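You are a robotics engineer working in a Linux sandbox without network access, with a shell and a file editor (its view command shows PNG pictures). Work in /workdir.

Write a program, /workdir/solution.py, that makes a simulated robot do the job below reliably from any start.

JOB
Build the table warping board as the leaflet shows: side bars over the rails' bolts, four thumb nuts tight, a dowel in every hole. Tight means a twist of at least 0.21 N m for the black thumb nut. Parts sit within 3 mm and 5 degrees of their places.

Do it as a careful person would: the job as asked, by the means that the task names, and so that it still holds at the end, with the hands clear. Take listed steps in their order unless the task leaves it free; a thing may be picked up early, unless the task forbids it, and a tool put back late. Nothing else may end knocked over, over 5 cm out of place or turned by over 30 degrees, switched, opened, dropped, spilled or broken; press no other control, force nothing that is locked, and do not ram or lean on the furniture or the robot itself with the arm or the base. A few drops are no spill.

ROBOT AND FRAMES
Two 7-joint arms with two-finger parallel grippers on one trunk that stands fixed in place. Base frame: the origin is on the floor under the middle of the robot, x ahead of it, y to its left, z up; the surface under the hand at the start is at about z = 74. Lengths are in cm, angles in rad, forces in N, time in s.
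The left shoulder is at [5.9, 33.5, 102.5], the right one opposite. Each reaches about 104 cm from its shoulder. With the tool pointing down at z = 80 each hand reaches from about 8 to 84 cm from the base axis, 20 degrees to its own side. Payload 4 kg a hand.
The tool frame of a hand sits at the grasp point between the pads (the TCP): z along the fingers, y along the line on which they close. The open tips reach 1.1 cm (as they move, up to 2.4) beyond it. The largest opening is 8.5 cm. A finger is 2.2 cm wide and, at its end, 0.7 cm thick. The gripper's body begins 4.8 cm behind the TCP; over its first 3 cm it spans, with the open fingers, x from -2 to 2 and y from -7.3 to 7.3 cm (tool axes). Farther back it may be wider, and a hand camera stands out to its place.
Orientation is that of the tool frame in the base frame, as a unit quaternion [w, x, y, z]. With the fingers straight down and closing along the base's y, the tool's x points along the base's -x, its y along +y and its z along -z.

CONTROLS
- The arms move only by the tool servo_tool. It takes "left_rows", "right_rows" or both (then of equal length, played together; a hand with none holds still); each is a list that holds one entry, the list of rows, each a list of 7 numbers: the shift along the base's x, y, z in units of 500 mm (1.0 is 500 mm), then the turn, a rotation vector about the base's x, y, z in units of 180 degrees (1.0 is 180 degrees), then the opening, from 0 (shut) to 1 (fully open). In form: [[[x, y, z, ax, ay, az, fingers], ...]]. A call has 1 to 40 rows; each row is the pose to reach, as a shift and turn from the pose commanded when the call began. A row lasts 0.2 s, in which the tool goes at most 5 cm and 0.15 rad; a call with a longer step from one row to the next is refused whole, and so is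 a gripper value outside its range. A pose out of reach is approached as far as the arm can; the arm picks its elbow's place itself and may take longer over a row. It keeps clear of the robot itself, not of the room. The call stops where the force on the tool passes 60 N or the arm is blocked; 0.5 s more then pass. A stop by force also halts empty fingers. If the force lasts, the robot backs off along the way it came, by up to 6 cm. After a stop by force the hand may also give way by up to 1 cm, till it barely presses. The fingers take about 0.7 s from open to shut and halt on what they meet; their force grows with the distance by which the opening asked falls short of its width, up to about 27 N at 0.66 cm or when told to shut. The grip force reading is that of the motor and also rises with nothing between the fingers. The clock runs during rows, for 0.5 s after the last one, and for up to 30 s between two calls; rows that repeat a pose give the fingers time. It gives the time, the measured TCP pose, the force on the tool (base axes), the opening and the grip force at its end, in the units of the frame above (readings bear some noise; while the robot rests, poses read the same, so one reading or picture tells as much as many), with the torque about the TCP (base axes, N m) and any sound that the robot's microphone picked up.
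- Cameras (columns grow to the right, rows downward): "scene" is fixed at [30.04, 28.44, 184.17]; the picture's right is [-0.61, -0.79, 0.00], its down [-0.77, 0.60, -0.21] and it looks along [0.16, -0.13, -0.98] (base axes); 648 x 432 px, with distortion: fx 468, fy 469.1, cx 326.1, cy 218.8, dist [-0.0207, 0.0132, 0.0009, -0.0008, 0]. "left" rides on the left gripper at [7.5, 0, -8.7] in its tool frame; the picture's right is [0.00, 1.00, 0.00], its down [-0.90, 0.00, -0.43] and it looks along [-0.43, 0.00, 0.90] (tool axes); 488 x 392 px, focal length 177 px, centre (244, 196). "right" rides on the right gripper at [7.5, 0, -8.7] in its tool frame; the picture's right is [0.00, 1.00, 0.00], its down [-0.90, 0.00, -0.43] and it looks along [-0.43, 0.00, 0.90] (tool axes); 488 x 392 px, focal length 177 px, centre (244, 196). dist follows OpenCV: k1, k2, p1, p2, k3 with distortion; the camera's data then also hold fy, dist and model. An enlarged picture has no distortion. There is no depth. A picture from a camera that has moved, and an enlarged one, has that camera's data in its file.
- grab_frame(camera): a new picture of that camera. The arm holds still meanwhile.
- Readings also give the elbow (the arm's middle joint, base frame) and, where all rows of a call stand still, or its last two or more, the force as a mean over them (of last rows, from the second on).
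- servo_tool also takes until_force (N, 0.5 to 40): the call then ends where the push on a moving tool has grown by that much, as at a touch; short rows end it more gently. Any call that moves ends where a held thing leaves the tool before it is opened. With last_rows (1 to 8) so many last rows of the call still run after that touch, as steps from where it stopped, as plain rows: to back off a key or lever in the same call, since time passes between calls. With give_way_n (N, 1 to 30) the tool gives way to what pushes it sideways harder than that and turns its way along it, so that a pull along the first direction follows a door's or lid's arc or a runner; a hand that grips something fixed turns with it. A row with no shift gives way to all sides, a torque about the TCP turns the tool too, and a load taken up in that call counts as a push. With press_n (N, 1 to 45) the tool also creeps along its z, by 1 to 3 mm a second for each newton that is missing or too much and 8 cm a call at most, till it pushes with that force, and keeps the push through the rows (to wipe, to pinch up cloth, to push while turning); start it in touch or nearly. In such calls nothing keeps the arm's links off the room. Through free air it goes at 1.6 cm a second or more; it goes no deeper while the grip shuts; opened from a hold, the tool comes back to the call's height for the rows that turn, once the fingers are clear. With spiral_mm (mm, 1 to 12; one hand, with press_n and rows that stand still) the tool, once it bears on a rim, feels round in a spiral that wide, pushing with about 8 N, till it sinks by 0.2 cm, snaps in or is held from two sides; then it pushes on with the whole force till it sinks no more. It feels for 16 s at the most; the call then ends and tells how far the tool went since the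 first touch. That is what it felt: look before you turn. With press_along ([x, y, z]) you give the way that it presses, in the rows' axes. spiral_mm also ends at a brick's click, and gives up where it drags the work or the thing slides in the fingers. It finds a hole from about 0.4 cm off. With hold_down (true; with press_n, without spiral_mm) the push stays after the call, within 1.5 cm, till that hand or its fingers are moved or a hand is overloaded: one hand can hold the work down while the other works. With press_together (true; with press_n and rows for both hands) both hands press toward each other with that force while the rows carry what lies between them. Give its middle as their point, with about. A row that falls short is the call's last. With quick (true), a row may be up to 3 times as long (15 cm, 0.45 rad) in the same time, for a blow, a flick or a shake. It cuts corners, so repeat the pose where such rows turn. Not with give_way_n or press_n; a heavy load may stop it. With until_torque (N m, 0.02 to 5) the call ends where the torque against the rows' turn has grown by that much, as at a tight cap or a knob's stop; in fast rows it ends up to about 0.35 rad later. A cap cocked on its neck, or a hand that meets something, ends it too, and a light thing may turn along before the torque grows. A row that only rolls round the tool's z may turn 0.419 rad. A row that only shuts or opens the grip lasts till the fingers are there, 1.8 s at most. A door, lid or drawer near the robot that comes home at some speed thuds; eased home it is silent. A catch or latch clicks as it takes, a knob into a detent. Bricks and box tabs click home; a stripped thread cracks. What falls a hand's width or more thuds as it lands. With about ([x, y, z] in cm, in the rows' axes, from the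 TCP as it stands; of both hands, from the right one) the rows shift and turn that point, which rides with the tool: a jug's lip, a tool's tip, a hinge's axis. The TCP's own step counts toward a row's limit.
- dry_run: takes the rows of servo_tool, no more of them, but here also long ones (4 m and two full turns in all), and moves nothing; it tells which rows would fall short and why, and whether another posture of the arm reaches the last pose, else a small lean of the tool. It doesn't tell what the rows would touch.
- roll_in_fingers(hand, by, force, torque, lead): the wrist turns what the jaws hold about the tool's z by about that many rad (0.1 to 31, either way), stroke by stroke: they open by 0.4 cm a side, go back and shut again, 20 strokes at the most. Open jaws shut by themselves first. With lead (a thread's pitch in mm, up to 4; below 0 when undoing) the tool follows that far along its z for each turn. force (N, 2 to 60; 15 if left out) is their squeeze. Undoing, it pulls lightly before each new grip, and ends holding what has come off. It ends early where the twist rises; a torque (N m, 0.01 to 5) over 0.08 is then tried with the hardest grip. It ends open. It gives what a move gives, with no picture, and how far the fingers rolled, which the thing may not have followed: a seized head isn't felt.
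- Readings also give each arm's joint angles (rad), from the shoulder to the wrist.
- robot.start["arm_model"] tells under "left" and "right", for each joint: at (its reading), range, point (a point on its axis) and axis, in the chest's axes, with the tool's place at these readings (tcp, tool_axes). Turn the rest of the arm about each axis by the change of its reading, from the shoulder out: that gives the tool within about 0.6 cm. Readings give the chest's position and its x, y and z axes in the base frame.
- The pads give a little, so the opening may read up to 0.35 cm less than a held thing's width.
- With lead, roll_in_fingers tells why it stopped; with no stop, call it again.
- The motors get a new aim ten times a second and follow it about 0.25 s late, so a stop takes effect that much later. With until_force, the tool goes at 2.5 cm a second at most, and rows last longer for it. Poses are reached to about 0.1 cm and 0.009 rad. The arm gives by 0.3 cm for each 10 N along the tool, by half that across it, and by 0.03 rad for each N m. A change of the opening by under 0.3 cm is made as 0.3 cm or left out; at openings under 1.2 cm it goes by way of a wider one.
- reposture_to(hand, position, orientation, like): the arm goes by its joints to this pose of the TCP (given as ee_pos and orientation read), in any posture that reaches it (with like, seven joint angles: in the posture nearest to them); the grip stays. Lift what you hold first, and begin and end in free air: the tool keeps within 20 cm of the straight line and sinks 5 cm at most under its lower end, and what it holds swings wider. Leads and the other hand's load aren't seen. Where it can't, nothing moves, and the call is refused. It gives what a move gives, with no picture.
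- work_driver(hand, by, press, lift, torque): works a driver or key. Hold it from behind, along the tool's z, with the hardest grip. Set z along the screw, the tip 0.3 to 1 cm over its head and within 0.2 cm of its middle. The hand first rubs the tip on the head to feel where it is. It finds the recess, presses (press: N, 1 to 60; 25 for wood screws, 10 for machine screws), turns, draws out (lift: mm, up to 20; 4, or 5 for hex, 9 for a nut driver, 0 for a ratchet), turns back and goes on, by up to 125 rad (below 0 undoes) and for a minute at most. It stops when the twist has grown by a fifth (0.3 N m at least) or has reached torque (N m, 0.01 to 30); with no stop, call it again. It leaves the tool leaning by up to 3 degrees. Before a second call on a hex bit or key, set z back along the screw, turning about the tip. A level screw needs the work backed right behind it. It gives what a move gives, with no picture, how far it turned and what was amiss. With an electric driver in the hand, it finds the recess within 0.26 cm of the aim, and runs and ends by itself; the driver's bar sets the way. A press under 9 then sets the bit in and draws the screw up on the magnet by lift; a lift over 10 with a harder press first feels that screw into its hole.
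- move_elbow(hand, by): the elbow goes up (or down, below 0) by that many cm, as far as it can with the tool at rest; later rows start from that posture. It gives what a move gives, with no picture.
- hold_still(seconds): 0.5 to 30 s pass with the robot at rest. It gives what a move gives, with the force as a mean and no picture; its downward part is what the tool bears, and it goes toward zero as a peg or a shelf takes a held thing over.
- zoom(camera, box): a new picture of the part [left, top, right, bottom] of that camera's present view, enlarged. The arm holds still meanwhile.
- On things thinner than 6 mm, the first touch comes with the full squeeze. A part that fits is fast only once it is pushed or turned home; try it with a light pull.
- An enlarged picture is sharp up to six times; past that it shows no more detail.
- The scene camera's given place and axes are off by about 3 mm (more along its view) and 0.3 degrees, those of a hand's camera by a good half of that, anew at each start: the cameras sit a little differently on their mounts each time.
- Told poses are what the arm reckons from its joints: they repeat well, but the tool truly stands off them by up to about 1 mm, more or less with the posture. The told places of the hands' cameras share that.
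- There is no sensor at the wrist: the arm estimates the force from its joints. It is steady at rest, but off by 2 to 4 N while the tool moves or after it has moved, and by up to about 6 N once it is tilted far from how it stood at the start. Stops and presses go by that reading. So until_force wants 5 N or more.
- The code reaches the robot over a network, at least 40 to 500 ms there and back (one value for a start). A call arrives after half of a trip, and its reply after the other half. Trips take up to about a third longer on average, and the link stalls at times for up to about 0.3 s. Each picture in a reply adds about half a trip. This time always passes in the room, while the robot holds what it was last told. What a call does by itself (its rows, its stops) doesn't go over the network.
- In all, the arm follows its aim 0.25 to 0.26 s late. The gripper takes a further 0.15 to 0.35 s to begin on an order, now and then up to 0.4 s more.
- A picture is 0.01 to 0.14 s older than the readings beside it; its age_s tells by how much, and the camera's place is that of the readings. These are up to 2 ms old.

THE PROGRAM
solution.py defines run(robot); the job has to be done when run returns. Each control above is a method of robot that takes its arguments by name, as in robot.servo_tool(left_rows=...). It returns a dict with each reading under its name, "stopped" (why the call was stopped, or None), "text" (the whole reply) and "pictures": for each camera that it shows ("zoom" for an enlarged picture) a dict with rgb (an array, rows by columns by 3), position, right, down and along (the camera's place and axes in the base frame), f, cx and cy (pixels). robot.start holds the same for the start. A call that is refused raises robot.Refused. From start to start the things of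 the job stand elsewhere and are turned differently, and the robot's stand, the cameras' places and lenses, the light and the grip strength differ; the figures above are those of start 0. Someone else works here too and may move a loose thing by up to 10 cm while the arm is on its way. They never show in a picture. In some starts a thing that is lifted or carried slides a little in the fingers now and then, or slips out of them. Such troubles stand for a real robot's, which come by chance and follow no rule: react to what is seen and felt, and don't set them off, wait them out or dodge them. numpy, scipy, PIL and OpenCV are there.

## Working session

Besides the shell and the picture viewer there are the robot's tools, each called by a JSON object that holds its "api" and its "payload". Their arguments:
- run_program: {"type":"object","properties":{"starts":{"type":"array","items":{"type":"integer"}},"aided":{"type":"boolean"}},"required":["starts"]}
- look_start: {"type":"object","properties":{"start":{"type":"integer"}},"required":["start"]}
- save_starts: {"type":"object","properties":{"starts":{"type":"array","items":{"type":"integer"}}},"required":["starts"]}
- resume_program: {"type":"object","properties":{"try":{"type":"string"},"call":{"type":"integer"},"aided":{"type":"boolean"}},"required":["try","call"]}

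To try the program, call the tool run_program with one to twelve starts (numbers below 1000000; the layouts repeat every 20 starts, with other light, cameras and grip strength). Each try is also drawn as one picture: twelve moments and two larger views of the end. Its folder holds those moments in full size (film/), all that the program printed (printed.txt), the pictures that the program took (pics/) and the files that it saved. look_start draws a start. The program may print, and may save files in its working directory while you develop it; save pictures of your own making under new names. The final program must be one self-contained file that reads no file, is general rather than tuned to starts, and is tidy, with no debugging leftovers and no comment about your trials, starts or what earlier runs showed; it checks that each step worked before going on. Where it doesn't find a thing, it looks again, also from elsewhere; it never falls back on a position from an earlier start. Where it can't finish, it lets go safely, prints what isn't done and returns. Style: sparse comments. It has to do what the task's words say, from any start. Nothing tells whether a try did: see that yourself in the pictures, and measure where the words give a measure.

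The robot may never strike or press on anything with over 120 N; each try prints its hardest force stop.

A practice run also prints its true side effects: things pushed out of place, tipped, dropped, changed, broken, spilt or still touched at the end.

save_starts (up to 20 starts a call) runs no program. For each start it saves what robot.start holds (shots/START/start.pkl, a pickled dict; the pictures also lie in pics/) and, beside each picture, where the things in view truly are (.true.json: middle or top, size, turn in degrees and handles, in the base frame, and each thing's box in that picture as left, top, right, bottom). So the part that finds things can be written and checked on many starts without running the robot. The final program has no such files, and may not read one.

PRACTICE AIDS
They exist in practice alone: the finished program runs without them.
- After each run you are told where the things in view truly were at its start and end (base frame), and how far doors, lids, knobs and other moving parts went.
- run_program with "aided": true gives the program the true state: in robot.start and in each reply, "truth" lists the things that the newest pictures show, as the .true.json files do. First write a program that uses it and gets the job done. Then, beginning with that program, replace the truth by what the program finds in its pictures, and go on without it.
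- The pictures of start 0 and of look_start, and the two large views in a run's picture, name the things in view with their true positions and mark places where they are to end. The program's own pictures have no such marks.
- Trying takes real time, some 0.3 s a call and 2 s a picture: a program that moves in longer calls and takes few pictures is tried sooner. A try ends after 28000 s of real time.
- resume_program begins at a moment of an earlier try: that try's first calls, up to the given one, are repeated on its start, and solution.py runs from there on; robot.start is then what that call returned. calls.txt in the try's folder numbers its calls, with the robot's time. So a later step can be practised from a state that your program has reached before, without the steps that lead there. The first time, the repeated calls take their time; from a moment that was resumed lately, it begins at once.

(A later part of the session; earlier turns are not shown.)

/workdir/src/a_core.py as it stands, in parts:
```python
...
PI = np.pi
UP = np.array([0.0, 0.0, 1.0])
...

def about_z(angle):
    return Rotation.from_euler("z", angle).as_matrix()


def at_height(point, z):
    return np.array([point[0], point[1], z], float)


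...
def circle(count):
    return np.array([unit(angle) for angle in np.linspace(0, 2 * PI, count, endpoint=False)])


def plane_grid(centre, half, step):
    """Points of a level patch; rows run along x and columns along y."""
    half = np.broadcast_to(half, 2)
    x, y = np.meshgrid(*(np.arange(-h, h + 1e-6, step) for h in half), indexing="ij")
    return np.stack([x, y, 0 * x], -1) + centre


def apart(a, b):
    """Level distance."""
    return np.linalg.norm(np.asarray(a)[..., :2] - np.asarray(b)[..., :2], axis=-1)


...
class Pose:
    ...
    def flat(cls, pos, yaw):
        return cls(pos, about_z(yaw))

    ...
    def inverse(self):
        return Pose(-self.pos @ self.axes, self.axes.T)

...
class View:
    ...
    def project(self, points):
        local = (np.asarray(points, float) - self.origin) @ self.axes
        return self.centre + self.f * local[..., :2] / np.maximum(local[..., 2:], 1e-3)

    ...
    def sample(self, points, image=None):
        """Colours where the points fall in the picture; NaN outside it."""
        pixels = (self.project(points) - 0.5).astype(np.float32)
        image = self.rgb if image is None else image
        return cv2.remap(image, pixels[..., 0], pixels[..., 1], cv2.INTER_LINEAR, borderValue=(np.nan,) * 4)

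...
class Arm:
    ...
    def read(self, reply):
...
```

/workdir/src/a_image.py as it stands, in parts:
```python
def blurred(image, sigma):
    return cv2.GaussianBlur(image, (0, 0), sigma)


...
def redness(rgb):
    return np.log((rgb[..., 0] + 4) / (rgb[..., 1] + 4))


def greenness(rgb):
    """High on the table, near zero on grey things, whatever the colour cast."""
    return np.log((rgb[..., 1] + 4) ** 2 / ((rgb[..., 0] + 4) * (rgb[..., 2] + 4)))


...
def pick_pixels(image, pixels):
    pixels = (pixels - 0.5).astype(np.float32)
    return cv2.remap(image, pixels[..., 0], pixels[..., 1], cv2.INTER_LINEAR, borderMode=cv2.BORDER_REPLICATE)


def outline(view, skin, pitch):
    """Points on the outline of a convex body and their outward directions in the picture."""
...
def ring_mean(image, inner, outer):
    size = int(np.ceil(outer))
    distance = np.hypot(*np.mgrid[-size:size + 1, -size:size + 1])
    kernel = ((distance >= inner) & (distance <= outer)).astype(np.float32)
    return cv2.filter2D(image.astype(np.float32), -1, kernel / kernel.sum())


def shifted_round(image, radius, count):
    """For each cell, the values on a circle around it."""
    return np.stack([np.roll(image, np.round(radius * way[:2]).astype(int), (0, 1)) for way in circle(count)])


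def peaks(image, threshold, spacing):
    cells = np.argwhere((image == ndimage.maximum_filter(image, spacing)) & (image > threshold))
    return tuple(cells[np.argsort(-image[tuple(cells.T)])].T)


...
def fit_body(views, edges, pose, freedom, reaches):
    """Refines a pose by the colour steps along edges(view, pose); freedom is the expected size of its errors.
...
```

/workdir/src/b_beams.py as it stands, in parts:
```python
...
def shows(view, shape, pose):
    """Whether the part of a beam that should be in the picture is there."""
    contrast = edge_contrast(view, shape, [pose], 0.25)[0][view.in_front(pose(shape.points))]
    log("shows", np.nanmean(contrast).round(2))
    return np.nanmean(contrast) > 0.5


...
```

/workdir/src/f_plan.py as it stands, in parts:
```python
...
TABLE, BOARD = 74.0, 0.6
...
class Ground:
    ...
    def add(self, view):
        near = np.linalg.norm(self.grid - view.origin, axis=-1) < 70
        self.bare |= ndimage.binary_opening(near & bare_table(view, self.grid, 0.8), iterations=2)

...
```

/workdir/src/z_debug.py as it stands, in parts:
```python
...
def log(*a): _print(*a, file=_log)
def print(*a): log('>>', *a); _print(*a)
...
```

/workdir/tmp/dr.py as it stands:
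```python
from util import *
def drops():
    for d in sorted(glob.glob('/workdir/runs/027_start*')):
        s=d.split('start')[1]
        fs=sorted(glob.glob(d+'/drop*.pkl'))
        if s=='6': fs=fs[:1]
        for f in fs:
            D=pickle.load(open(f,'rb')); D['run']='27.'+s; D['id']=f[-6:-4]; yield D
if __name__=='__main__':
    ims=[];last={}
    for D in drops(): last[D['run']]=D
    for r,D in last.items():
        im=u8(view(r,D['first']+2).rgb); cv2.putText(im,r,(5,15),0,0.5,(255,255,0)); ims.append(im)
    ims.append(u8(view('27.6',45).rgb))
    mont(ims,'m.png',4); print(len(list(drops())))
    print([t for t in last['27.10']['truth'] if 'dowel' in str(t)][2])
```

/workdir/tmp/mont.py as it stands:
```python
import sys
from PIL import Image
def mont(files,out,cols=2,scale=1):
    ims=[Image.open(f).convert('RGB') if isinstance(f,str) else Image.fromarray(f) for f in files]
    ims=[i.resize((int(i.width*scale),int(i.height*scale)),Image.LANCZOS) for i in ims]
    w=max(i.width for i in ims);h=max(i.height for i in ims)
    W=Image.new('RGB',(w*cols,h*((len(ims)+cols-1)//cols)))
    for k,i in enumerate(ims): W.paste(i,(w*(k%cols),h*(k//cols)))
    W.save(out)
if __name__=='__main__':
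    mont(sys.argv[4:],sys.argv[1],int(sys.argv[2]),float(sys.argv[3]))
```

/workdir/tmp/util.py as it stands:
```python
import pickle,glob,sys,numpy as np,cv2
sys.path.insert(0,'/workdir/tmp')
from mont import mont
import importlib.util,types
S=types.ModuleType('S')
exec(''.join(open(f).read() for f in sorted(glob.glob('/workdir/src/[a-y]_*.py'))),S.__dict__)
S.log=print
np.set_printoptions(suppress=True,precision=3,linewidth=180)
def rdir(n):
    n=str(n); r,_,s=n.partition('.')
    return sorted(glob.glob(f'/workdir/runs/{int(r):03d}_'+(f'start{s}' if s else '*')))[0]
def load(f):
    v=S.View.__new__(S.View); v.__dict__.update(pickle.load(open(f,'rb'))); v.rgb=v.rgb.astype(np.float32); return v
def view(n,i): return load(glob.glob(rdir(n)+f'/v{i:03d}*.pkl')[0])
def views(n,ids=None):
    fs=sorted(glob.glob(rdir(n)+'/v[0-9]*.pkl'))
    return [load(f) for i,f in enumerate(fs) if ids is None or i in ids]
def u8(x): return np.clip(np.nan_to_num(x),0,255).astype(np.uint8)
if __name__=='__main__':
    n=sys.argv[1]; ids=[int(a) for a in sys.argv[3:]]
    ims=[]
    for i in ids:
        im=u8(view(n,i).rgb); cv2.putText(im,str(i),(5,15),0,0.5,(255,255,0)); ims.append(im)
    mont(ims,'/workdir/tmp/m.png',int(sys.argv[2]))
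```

View /workdir/tmp/m.png

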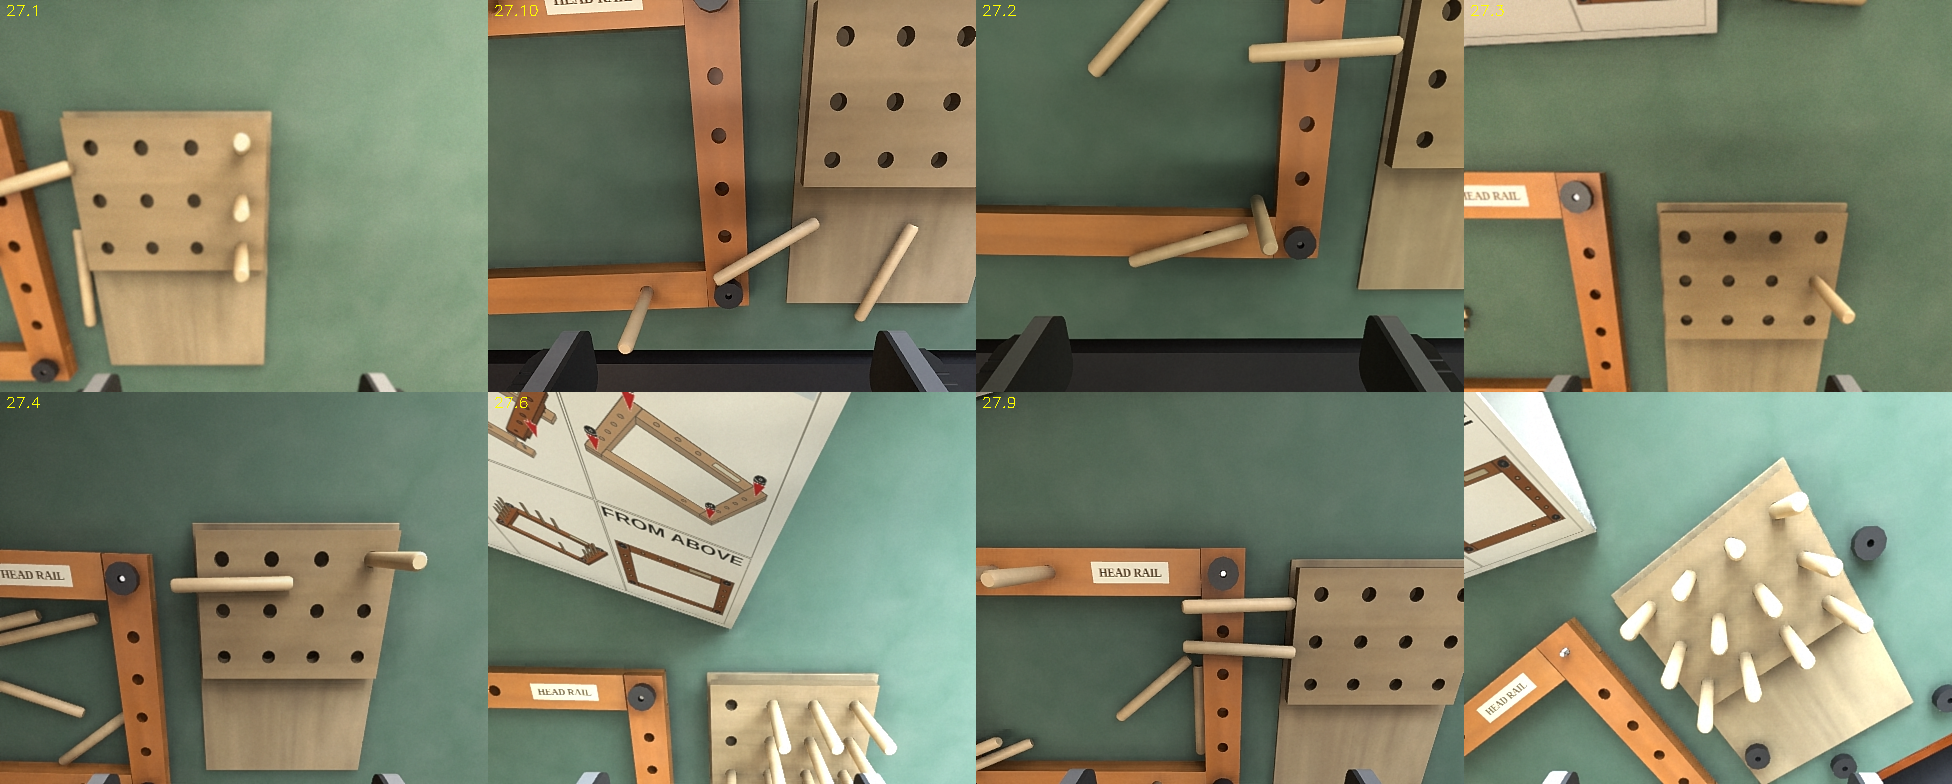

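```bash
cd /workdir && cp src/e_dowels.py bak/e_dowels_026.py && cat > src/e_dowels.py <<'E'


DOWEL_LENGTH, DOWEL_RADIUS, HOLE_DEPTH, RACK_FOOT = 11.0, 0.6, 1.8, 0.8
DOWEL_SKIN = np.vstack([radius * circle(36) + height * UP
                        for radius, height in ((0.46, 0), (0.6, 0.3), (0.6, 10.7), (0.46, 11))])


def dowel_pose(ends):
    """A dowel's pose has its origin at the first end and its z toward the second."""
    axis = normalised(ends[1] - ends[0])
    side = normalised(np.cross(np.eye(3)[np.abs(axis).argmin()], axis))
    return Pose(ends[0], np.c_[side, np.cross(axis, side), axis])


def dowel_ends(pose):
    return pose([[0, 0, 0], [0, 0, DOWEL_LENGTH]])


def upright(tops):
    return np.asarray(tops)[..., None, :] - [DOWEL_LENGTH * UP, 0 * UP]


def birch_marks(view):
    """A lightness in which the dowels stand out from all that they may lie on, and where the hue suits them."""
    rgb = blurred(view.rgb, max(view.f / 700, 0.6))
    hue = (redness(rgb) > -0.05) & (redness(rgb) < 0.35) & (greenness(rgb) < 0.25)
    return np.dstack([np.log(rgb @ [0.4, 0.2, 0.4] + 6), hue]).astype(np.float32)


def dowel_match(view, ends, gap):
    """For dowels between these ends (n x 2 x 3), how clearly their sides and each of their ends show (up to 1)."""
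    marks = birch_marks(view)

    def contrast(points, ways):
        pixels = [view.project(points + sign * gap * ways).reshape(len(ends), -1, 2) for sign in (-1, 1)]
        inner, outer = (pick_pixels(marks, at) for at in pixels)
        return (np.clip((inner[..., 0] - outer[..., 0]) / 0.15, -0.3, 1) * inner[..., 1]).reshape(points.shape[:-1])

    axes, sights = normalised(ends - ends[:, ::-1]), normalised(ends - view.origin)
    across = normalised(np.cross(axes[:, :1], sights[:, :1]))
    spine = np.linspace(ends[:, 0], ends[:, 1], 14, axis=1)[:, 1:-1]
    sides = np.minimum(*(contrast(spine + DOWEL_RADIUS * way, way) for way in (across, -across)))
    slant = np.sum(axes * sights, -1, keepdims=True)
    along = normalised(axes - slant * sights)
    tips = (ends + 0.5 * np.abs(slant) * along)[:, :, None] + across[:, None] * [[-0.15], [0.15]]
    return np.c_[sides.mean(1), contrast(tips, along[:, :, None]).mean(2)]


def dowel_scores(views, ends, gap):
    chunks = np.array_split(ends, len(ends) // 8000 + 1)
    return np.concatenate([np.mean([dowel_match(view, chunk, gap) for view in views], 0) for chunk in chunks])


def search_dowel(views, pose, spread):
    """The best match near a pose; spread (2 x 3 or 2 x k x 3) holds the ways in which each end may be off."""
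    ends, draws = dowel_ends(pose), np.random.default_rng(0).normal(size=(3000, len(spread)))
    for share, gap in ((1, 0.35), (0.4, 0.25), (0.15, 0.17)):
        trials = ends + share * np.tensordot(draws, spread, 1)
        axes = normalised(trials - trials[:, ::-1])
        trials = trials.mean(1, keepdims=True) + axes * DOWEL_LENGTH / 2
        scores = dowel_scores(views, trials, gap) @ [0.6, 0.2, 0.2] - 0.002 * share ** 2 * np.sum(draws ** 2, 1)
        ends = trials[np.argsort(-scores)[:5]].mean(0)
    return dowel_pose(ends)


def fit_dowel(views, pose, shift, tilt):
    """Refines a dowel's pose, given how far off its second end and its lean may be; also tells how well it shows."""
    upper = Pose.flat((DOWEL_LENGTH - 1.5) * UP, 0)
    freedom = np.r_[np.broadcast_to(shift, 3), np.broadcast_to(tilt, 2), 0.001]
    found, _ = fit_body(views, lambda view, at: outline(view, (at * upper.inverse())(DOWEL_SKIN), 0.4), pose * upper,
                        freedom, (0.2, 0.12, 0.07))
    found = found * upper.inverse()
    return found, dowel_scores(views, dowel_ends(found)[None], 0.25)[0]


def spot_standing_dowels(views, centre, half):
    """Tops at the height of the centre on which all the views agree, best first."""
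    grid = plane_grid(centre, half, 0.2)
    ends = upright(grid.reshape(-1, 3)) + [5 * UP, 0 * UP]
    scores = [dowel_scores([view], ends, 0.3) @ [0.5, 0, 0.5] for view in views]
    score = (np.mean(scores, 0) + np.min(scores, 0)).reshape(grid.shape[:2]) / 2
    cells = peaks(blurred(score, 0.7), 0.3, 19)
    return grid[cells], score[cells]


def pale_ridges(view, centre, half):
    """Middles and directions of strips as wide as a dowel at the height of the centre, best first."""
    marks, found, ridges = birch_marks(view), [], []
    for yaw in np.arange(0, PI, 0.08):
        grid = Pose.flat(centre, yaw)(plane_grid(np.zeros(3), half, 0.2))
        light, hue = np.moveaxis(np.nan_to_num(view.sample(grid, marks)), -1, 0)
        ridge = np.clip((light - np.maximum(np.roll(light, 5, 1), np.roll(light, -5, 1))) / 0.2, 0, 1) * hue
        score = blurred(ndimage.uniform_filter1d(ridge, 45, 0), 1.5)
        cells = peaks(score, 0.25, (41, 7))
        found += [(value, point, yaw) for value, point in zip(score[cells], grid[cells])]
    for _, point, yaw in sorted(found, key=lambda entry: -entry[0]):
        if all(np.any(np.abs(other.inverse()(point)[:2]) > [6, 0.9]) for other in ridges):
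            ridges.append(Pose.flat(point, yaw))
    return ridges


def spot_fallen_dowels(views, centre, half):
    """Dowels that lie or lean around the centre, with their scores, best first."""
    found, eye = [], views[0].origin
    for ridge in pale_ridges(views[0], at_height(centre, TABLE + 1.8), half)[:24]:
        way, sight = ridge.axes[:, 0], (eye - ridge.pos) / (eye - ridge.pos)[2]
        slide, rise, slope = (values.reshape(-1, 1, 1) for values in np.meshgrid(
            np.arange(-3, 3.1, 0.5), np.arange(-1.2, 6, 0.3), np.arange(-1.2, 1.21, 0.06)))
        axes = np.cos(slope) * way + np.sin(slope) * normalised(sight - sight @ way * way)
        trials = ridge.pos + slide * way + rise * sight + axes * [[-DOWEL_LENGTH / 2], [DOWEL_LENGTH / 2]]
        trials = trials[np.abs(trials[:, :, 2].min(1) - TABLE - 1.9) < 1.7]
        scores = dowel_scores(views, trials, 0.4) @ [0.6, 0.2, 0.2]
        if scores.max() > 0.35:
            pose = search_dowel(views, dowel_pose(trials[scores.argmax()]), 0.3 * np.eye(6).reshape(6, 2, 3))
            found.append(fit_dowel(views, pose, 0.3, 0.05))
    return sorted(found, key=lambda entry: -entry[1] @ [0.6, 0.2, 0.2])
E
python3 - <<'E'
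p='/workdir/src/a_core.py'; s=open(p).read()
s=s.replace('''def about_z(angle):''','''def normalised(vectors):
    return vectors / np.maximum(np.linalg.norm(vectors, axis=-1, keepdims=True), 1e-9)


def about_z(angle):''')
open(p,'w').write(s)
E
cat > tmp/o3.py <<'E'
from dr import *
import time
from multiprocessing import Pool
def job(D):
    vs=[view(D['run'],D['first']+k) for k in (2,0,1)]
    t=time.time()
    found=S.spot_fallen_dowels(vs,D['place'],19)
    T=[t_ for t_ in D['truth'] if 'dowel' in t_['name'] and t_.get('tilt',0)>15]
    def inview(c): return all((np.abs(v.project(c)-[244,196])<[200,150]).all() for v in vs)
    out=f"{D['run']} {D['id']} "; hit=set()
    for pose,sc in found:
        m=pose([0,0,5.5]); d=[np.linalg.norm(m-t_['centre']) for t_ in T]
        if d and min(d)<1.0:
            k=int(np.argmin(d))
            if k in hit: continue
            hit.add(k); out+=f" OK{min(d):.2f}/{np.degrees(pose.tilt)-min(T[k]['tilt'],180-T[k]['tilt']):.0f}{sc.round(1)}"
        elif sc@[.6,.2,.2]>0.4: out+=f" FALSE{m.round(0)}{sc.round(1)}"
    for k,t_ in enumerate(T):
        if k not in hit and inview(np.array(t_['centre'])): out+=f" MISS{t_['centre']}"
    return out.replace('0.','.')
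if __name__=='__main__':
    t=time.time()
    with Pool(4) as p:
        for o in p.map(job,list(drops())): print(o)
    print(time.time()-t)
E
nproc; cd tmp && OMP_NUM_THREADS=1 python3 o3.py
```

```text
2
27.1 00  OK.14/-0[1. 1. 1.]
27.1 01  OK.47/-3[1. 1. 1.] OK.58/-2[1. 1. 1.] FALSE[24.  1. 83.][.9 .5 .1] FALSE[5. 11. 81.][.4 1.  .3] FALSE[51. 12. 81.][.4 1.  .3] FALSE[44. 16. 79.][.5 .  1. ] FALSE[43. 16. 78.][ .5 -.1  1. ] FALSE[44. 16. 79.][.4 .  1. ] FALSE[5. 17. 82.][.4 .7 .3]
27.1 02  OK.49/-3[1. 1. 1.] OK.58/-3[1. 1. 1.] OK.41/-2[1. 1. 1.] FALSE[ 41. -11.  78.][.6 1.  .2] FALSE[ 33. -11.  78.][.5 .3 1. ] FALSE[49. 12. 81.][.4 1.  .3]
27.1 03  OK.39/-1[1. 1. 1.] OK.53/-2[1. 1. 1.] OK.16/-0[1.  .9 1. ] OK.51/-3[1.  1.  .7] FALSE[ 41. -12.  78.][.6 .6 .4] FALSE[ 39. -27.  8.][ .8  .6 -.1] FALSE[ 35. -11.  78.][.4 .4 .8] FALSE[41.  8. 79.][.4 .2 1. ] FALSE[49. 12. 81.][.3 .9 .3]
27.1 04  OK.49/-2[.6 1.  1. ] FALSE[ 46. -1.  8.][.8 .9 .1] FALSE[ 45. -3.  81.][.4 .9 1. ] FALSE[ 45. -11.  82.][.7 .3 .7] FALSE[ 33. -13.  78.][.5 .3 1. ] FALSE[ 41. -3.  81.][.1 1.  1. ] FALSE[ 46. -3.  81.][.3 .2 1. ] FALSE[ 41. -29.  81.][.1 .9 1. ]
27.10 00  OK.07/-0[.9 1.  1. ] FALSE[63.  8. 82.][.3 1.  .4] FALSE[51. -6. 82.][ .7  .4 -. ] FALSE[61. 18. 8.][.2 .7 1. ]
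27.10 01  OK.15/-2[1. 1. 1.] FALSE[5. 13. 8.][.4 1.  .1]
27.10 02  OK.10/-0[1. 1. 1.] FALSE[25.  7. 81.][.5 1.  .3] FALSE[24.  7. 81.][.5 .5 .3]
27.10 03  OK.08/-2[1. 1. 1.] OK.05/-1[1. 1. 1.] FALSE[25.  7. 81.][.7 1.  .4] FALSE[24.  7. 82.][.5 .9 .3]
27.2 00  OK.09/-0[1. 1. 1.] FALSE[ 41. -19.  78.][.3 1.  .9] FALSE[ 47. -13.  8.][.4 .7 .9] FALSE[ 47. -13.  8.][.3 .6 .9] FALSE[ 47. -19.  79.][.3 1.  .8] FALSE[ 47. -13.  8.][.3 .7 .7] FALSE[ 43. -2.  78.][.5 .2 .7] FALSE[ 38. -18.  79.][.3 .3 .8]
27.2 01  OK.04/-0[1. 1. 1.] OK.09/-1[1.  1.  .9] FALSE[47.  9. 8.][.4 1.  .3] FALSE[47.  8. 8.][.4 .9 .2]
27.2 02  OK.04/-0[1. 1. 1.] OK.20/-1[1. 1. 1.] OK.07/-0[.6 1.  1. ] FALSE[46.  1. 77.][.9 .3 .2] FALSE[47.  6. 8.][.3 .9 .4]
27.2 03  OK.17/-0[1. 1. 1.] FALSE[47. 17. 77.][.7 .2 1. ] FALSE[53. 15. 75.][.7 .2 .8] FALSE[46.  . 79.][.7 .5 . ] FALSE[45.  3. 8.][.7 .4 . ] FALSE[32.  7. 8.][ .4 -.   1. ] FALSE[46.  2. 81.][.4 .8 .3]
27.2 04  OK.14/-0[1. 1. 1.] OK.09/-1[1. 1. 1.] FALSE[53. 15. 74.][.7 .1 1. ] FALSE[47. 17. 77.][.7 .2 1. ] FALSE[31.  7. 8.][.4 .9 .8] FALSE[46. -. 79.][.7 .5 .1]
27.3 00  FALSE[ 44. -2.  8.][.4 .8 1. ] FALSE[ 5. -19.  82.][.3 .7 .7] FALSE[ 54. -22.  8.][.2 1.  .7] FALSE[ 45. -19.  82.][.4 .9 .4] FALSE[ 43. -25.  81.][.3 .3 1. ] FALSE[ 45. -25.  78.][.3 .5 .9] FALSE[ 43. -25.  8.][.3 .3 1. ] FALSE[ 46. -22.  8.][.1 1.  .9] FALSE[ 43. -14.  81.][.3 .4 .8] FALSE[ 46. -2.  81.][.2 .5 1. ] FALSE[ 46. -15.  81.][.1 .7 1. ] FALSE[ 54. -18.  82.][.1 .9 1. ] FALSE[ 52. -24.  79.][.1 1.  .6]
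27.3 01  OK.23/-0[1. 1. 1.] FALSE[53. 34. 81.][.4 1.  .3] FALSE[53. 33. 81.][.4 1.  .3] FALSE[32.  6. 8.][.4 .6 .4] FALSE[31.  6. 82.][.5 .3 .5]
27.3 02  OK.23/-0[1. 1. 1.] OK.21/-0[1. 1. 1.] FALSE[32.  6. 81.][.5 .5 .8] FALSE[52. 33. 81.][.4 1.  .3] FALSE[59. 14. 81.][.3 .3 .7]
27.3 03  FALSE[ 48. -25.  81.][ .4 -.   1. ]
27.4 00  OK.47/-1[1. 1. 1.] FALSE[5. -8. 79.][.6 .5 1. ] FALSE[ 49. -16.  79.][.3 .6 .8] FALSE[ 53. -1.  79.][.1 1.  1. ] FALSE[ 48. -11.  78.][.5 .7 .1] FALSE[ 5. -15.  8.][ .4  1.  -. ] FALSE[ 56. -11.  76.][.2 .8 .6]
27.4 01  OK.20/-1[1. 1. 1.] FALSE[52.  6. 75.][.9 .6 .2] FALSE[54.  5. 78.][ .5  1.  -.1] FALSE[53.  9. 79.][.4 1.  .3] FALSE[52. 12. 78.][.7 .2 . ] MISS[52.0, 7.7, 74.6]
27.4 02  OK.78/-2[1. 1. 1.] OK.19/-1[1. 1. 1.] FALSE[42.  5. 79.][.7 .7 .6] FALSE[54.  5. 79.][.4 1.  .1] FALSE[54.  8. 8.][.3 1.  .3] FALSE[43.  4. 78.][.3 1.  .3]
27.4 03  OK.49/-1[1. 1. 1.] OK.68/-2[1. 1. 1.] OK.23/-2[1. 1. 1.] FALSE[41.  5. 78.][.7 .3 .8] FALSE[44.  4. 79.][.5 1.  .4] FALSE[52. 3. 8.][.5 .1 1. ] FALSE[52. 31. 79.][.6 .1 .4] FALSE[39.  8. 78.][.4 .3 .7] FALSE[54. 1. 79.][.1 .7 1. ] FALSE[57.  6. 81.][ .4  1.  -.1]
27.4 04  OK.43/-1[1. 1. 1.] OK.45/-1[1. 1. 1.] OK.43/-0[1. 1. 1.] OK.56/-1[1. 1. 1.] OK.18/-2[.9 .8 1. ] FALSE[51. 31. 78.][.7 .1 .9] FALSE[31.  6. 79.][.5 .5 .9] FALSE[31.  6. 81.][.5 .5 .8] FALSE[52.  4. 79.][.5 1.  .2] FALSE[39. 31. 81.][.5 .6 .5] FALSE[52. 1. 79.][.4 1.  .2] FALSE[31.  5. 81.][.5 .1 1. ] FALSE[57. 24. 79.][.4 .4 .6] FALSE[59. 23. 8.][.3 .3 .8]
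27.4 05  OK.15/-0[1. 1. 1.] OK.77/-4[.9 1.  .6] OK.59/-11[.9 1.  .5] FALSE[42.  1. 79.][.5 .3 .9] FALSE[38.  7. 77.][.6 .  .8] FALSE[ 53. -25.  78.][.3 .8 1. ] FALSE[53.  5. 8.][.4 .2 1. ] FALSE[52.  9. 79.][.3 1.  .4] FALSE[43.  1. 8.][.3 .4 .8] FALSE[53.  2. 81.][.4 .3 .9] FALSE[53.  3. 79.][.4 .3 .7] FALSE[ 59. -26.  81.][.3 .1 1. ] FALSE[39.  6. 78.][ .4 -.1  .8] FALSE[ 59. -26.  81.][.2 .3 1. ]
27.6 00  FALSE[ 53. -25.  79.][.7 .8 .7] FALSE[ 48. -25.  81.][.6 .6 .9] FALSE[ 52. -26.  81.][.7 .4 .8] FALSE[ 48. -25.  82.][.5 .4 .9] FALSE[ 47. -26.  8.][.6 .6 .2] FALSE[ 46. -31.  8.][.6 .4 .4] FALSE[ 49. -3.  77.][.3 .5 .9] FALSE[ 54. -2.  81.][.4 .6 .8] FALSE[ 47. -31.  81.][.4 .7 .3] FALSE[ 44. -16.  8.][.6 .1 .4] FALSE[ 44. -3.  78.][.4 .5 .7] FALSE[ 48. -2.  81.][.4 .1 .9] FALSE[ 49. -2.  8.][.4 .4 .6] FALSE[ 54. -29.  82.][.3 .8 .5] FALSE[ 47. -21.  82.][.5 .6 .1]
27.9 00  OK.16/-2[1. 1. 1.]
27.9 01  OK.43/1[1. 1. 1.] FALSE[41. 24. 77.][.8 .5 .5] FALSE[39. 29. 79.][.7 .3 .9] FALSE[41. 25. 8.][.6 .5 .9] FALSE[36.  6. 8.][.6 .7 .5] FALSE[36.  6. 81.][.7 .4 .1] FALSE[39. 29. 79.][.5 .2 .6]
27.9 02  OK.39/-3[1. 1. 1.] OK.22/-2[.7 1.  1. ] FALSE[41. 27. 79.][.6 .2 .4]
27.9 03  OK.27/-3[1. 1. 1.] OK.12/-1[.7 1.  1. ] FALSE[42. 27. 8.][.5 .5 .6]
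27.9 04  OK.10/-0[1. 1. 1.] OK.14/-1[1. 1. 1.] FALSE[37.  6. 81.][.7 .3 .6] FALSE[42. 2. 79.][.6 .2 1. ] FALSE[53. -1. 8.][.7 .2 .6] FALSE[43. 2. 78.][.5 .3 .7] FALSE[38.  6. 81.][.5 .3 .6] FALSE[38.  6. 8.][.5 .5 .3] MISS[45.5, 1.1, 74.6]
27.9 05  OK.12/-0[1. 1. 1.] OK.18/-2[1. 1. 1.] OK.21/-0[1.  .6 1. ] FALSE[53. -1. 79.][.7 .2 .6] FALSE[57. -. 82.][.7 .1 .6] FALSE[43. 21. 78.][.5 .3 1. ] FALSE[52.  3. 79.][.5 .6 .4] FALSE[57. -. 8.][.7 .1 .3] FALSE[58. -6. 81.][.3 1.  .6] FALSE[57. -3. 8.][.7 .2 . ] FALSE[61. 14. 81.][.5 .  .6] MISS[45.5, 1.1, 74.6]
65.1529541015625
```

```bash
cd /workdir/tmp && cat > lgv.py <<'E'
from util import *
import re
def events(run, key):
    last=[]
    for l in open(rdir(run)+'/log.txt'):
        if l.startswith('  view'): last.append(int(l.split()[1]))
        if l.startswith(key): yield list(last), l
def nums(l): return np.array(re.findall(r'-?\d+\.?\d*(?:e-?\d+)?',l),float)
RUNS=['26.0','26.7','26.19','26.13']+['27.%d'%s for s in (1,2,3,4,6,8,9,10)]
E
cat > o4.py <<'E'
from lgv import *
from multiprocessing import Pool
def job(run):
    out=run
    for ids,l in list(events(run,'rack'))[:2]:
        pts=nums(l)[1:].reshape(-1,2); c=np.r_[np.median(pts,0),85.8]
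        vs=[view(run,k) for k in ids[-2:]]
        tops,sc=S.spot_standing_dowels(vs,c,14)
        full=S.dowel_scores(vs,S.upright(tops),0.3)
        ok=S.apart(tops[:,None],pts).min(1)<0.6
        out+=f' | {ok.sum()} true>={sc[ok].min():.2f} false {sc[~ok].round(2)[:3]}'
    return out
if __name__=='__main__':
    with Pool(2) as p: print('\n'.join(p.map(job,RUNS)))
E
time OMP_NUM_THREADS=1 python3 o4.py
```

```text
26.0 | 12 true>=0.56 false [0.39] | 12 true>=0.63 false [0.42]
26.7 | 12 true>=0.63 false [0.6  0.4  0.37] | 12 true>=0.66 false [0.5  0.46 0.47]
26.19 | 12 true>=0.57 false [0.48 0.44 0.48] | 12 true>=0.59 false [0.52 0.47 0.45]
26.13 | 12 true>=0.66 false [0.42 0.37] | 12 true>=0.70 false [0.4 0.4]
27.1 | 12 true>=0.58 false [0.39 0.34] | 12 true>=0.65 false [0.44 0.39]
27.2 | 12 true>=0.47 false [0.63 0.47 0.4 ] | 12 true>=0.55 false [0.5  0.42 0.44]
27.3 | 12 true>=0.61 false [0.46 0.46] | 12 true>=0.79 false [0.42 0.41]
27.4 | 12 true>=0.60 false [0.46 0.43 0.39] | 12 true>=0.57 false [0.4  0.44]
27.6 | 11 true>=0.45 false [0.62 0.53 0.43] | 12 true>=0.39 false [0.72 0.4 ]
27.8 | 12 true>=0.60 false [0.57 0.48 0.41] | 12 true>=0.60 false [0.45 0.36]
27.9 | 12 true>=0.60 false [0.4] | 12 true>=0.60 false [0.54 0.43]
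27.10 | 12 true>=0.70 false [0.48 0.39] | 12 true>=0.69 false [0.47 0.39]
real	0m2.891s
user	0m4.114s
sys	0m0.966s
```

```bash
cd /workdir/tmp && cat > o4.py <<'E'
from lgv import *
from multiprocessing import Pool
def old(views, grid, step=0.2):
    scores=[]
    for view in views:
        light,hue=np.moveaxis(np.nan_to_num(view.sample(grid,S.birch_marks(view))),-1,0)
        disc=S.ring_mean(light,0,0.4/step)
        rise=disc-np.sort(S.shifted_round(light,0.95/step,16),0)[8:11].mean(0)
        scores.append(np.clip(rise/0.2,-.3,1)*S.ring_mean(hue,0,0.4/step))
    return np.array(scores)
def job(run):
    out=[]
    for ids,l in list(events(run,'rack'))[:2]:
        pts=nums(l)[1:].reshape(-1,2); c=np.r_[np.median(pts,0),85.8]
        if run=='27.6': pts=np.array([(x,y) for x in (44.5,49,53.5) for y in (-15.7,-20.2,-24.7,-29.2)])
        vs=[view(run,k) for k in ids[-2:]]
        grid=S.plane_grid(c,14,0.2)
        ends=S.upright(grid.reshape(-1,3))
        half=np.array([S.dowel_scores([v],ends+[5*S.UP,0*S.UP],0.3) for v in vs]).reshape(2,*grid.shape[:2],3)
        top=np.array([S.dowel_scores([v],ends+[9*S.UP,0*S.UP],0.3) for v in vs]).reshape(2,*grid.shape[:2],3)
        full=np.array([S.dowel_scores([v],ends,0.3) for v in vs]).reshape(2,*grid.shape[:2],3)
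        d=old(vs,grid)
        r=[]
        for m in (d, half@[.5,0,.5], full@[.4,.3,.3], top@[.6,0,.4], (d+full@[.4,.3,.3])/2, (d+full@[.6,.2,.2])/2, (d+2*full@[.5,.25,.25])/3):
            sc=S.blurred((m.mean(0)+m.min(0))/2,0.7); cells=S.peaks(sc,0.1,19); tops,s=grid[cells],sc[cells]
            ok=S.apart(tops[:,None],pts).min(1)<0.6
            r.append((ok.sum(),s[ok].min(),s[~ok].max(initial=0)))
        out.append(r)
    return out
if __name__=='__main__':
    with Pool(2) as p: R=np.array(sum(p.map(job,RUNS),[]))
    for k in range(R.shape[1]): print(k,R[:,k,0].min(),np.sort(R[:,k,1])[:5].round(2),np.sort(R[:,k,2])[-5:].round(2),np.sort(R[:,k,1]-R[:,k,2])[:4].round(2))
E
time OMP_NUM_THREADS=1 python3 o4.py
```

```text
0 11.0 [0.7  0.71 0.76 0.76 0.78] [0.79 0.84 0.94 0.96 0.96] [-0.24 -0.18 -0.13 -0.03]
1 12.0 [0.38 0.42 0.46 0.48 0.48] [0.48 0.5  0.51 0.53 0.55] [-0.17 -0.06 -0.02 -0.01]
2 7.0 [0.26 0.26 0.28 0.28 0.29] [0.47 0.48 0.5  0.52 0.6 ] [-0.28 -0.24 -0.21 -0.21]
3 11.0 [0.53 0.55 0.55 0.57 0.59] [0.47 0.51 0.52 0.54 0.72] [-0.12  0.03  0.1   0.14]
4 12.0 [0.42 0.45 0.46 0.5  0.5 ] [0.27 0.28 0.44 0.46 0.58] [-0.08  0.06  0.07  0.14]
5 12.0 [0.42 0.42 0.45 0.47 0.49] [0.21 0.23 0.41 0.45 0.55] [-0.06  0.02  0.07  0.23]
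6 12.0 [0.27 0.32 0.38 0.39 0.4 ] [0.24 0.26 0.27 0.34 0.44] [-0.01  0.    0.09  0.11]
real	0m5.847s
user	0m9.672s
sys	0m1.469s
```

```bash
cd /workdir && ls shots | head -3; python3 - <<'E'
import json,glob
for f in sorted(glob.glob('/workdir/shots/*/pics/*scene*.true.json'))[:2]:
    d=json.load(open(f)); L=d if isinstance(d,list) else d.get('things',d)
    print([ (t['name'],t.get('centre'),t.get('size')) for t in L if 'dowel' not in t['name']])
E
cd tmp; python3 - <<'E'
from util import *
from PIL import Image
ims=[np.array(Image.open(glob.glob(f'/workdir/runs/{r}/film/*')[0]).convert('RGB')) for r in ('027_start3',)]
print(sorted(glob.glob('/workdir/runs/027_start3/film/*'))[-3:], ims[0].shape)
ims=[u8(view('27.3',k).rgb) for k in (0,1)]+[cv2.resize(np.array(Image.open(sorted(glob.glob('/workdir/runs/027_start3/film/*'))[-1]).convert('RGB')),(588,392))[:,50:538]]
mont(ims,'m.png',3)
E
```

```text
0
1
10
[('head rail', [59.4, 15.5, 75.7], [36.0, 4.0, 3.4]), ('foot rail', [48.0, 40.4, 76.3], [36.0, 4.0, 3.4]), ('side bar', [48.4, 47.4, 75.8], [4.0, 28.0, 2.4]), ('side bar', [48.7, 54.4, 75.8], [4.0, 28.0, 2.4])]
[('head rail', [49.5, 9.5, 75.7], [36.0, 4.0, 3.4]), ('foot rail', [40.9, 36.2, 76.3], [36.0, 4.0, 3.4]), ('side bar', [40.6, 43.2, 75.8], [4.0, 28.0, 2.4]), ('side bar', [46.4, 51.6, 75.8], [4.0, 28.0, 2.4])]
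['/workdir/runs/027_start3/film/09_1276s.png', '/workdir/runs/027_start3/film/10_1507s.png', '/workdir/runs/027_start3/film/11_1637s.png'] (400, 640, 3)
```

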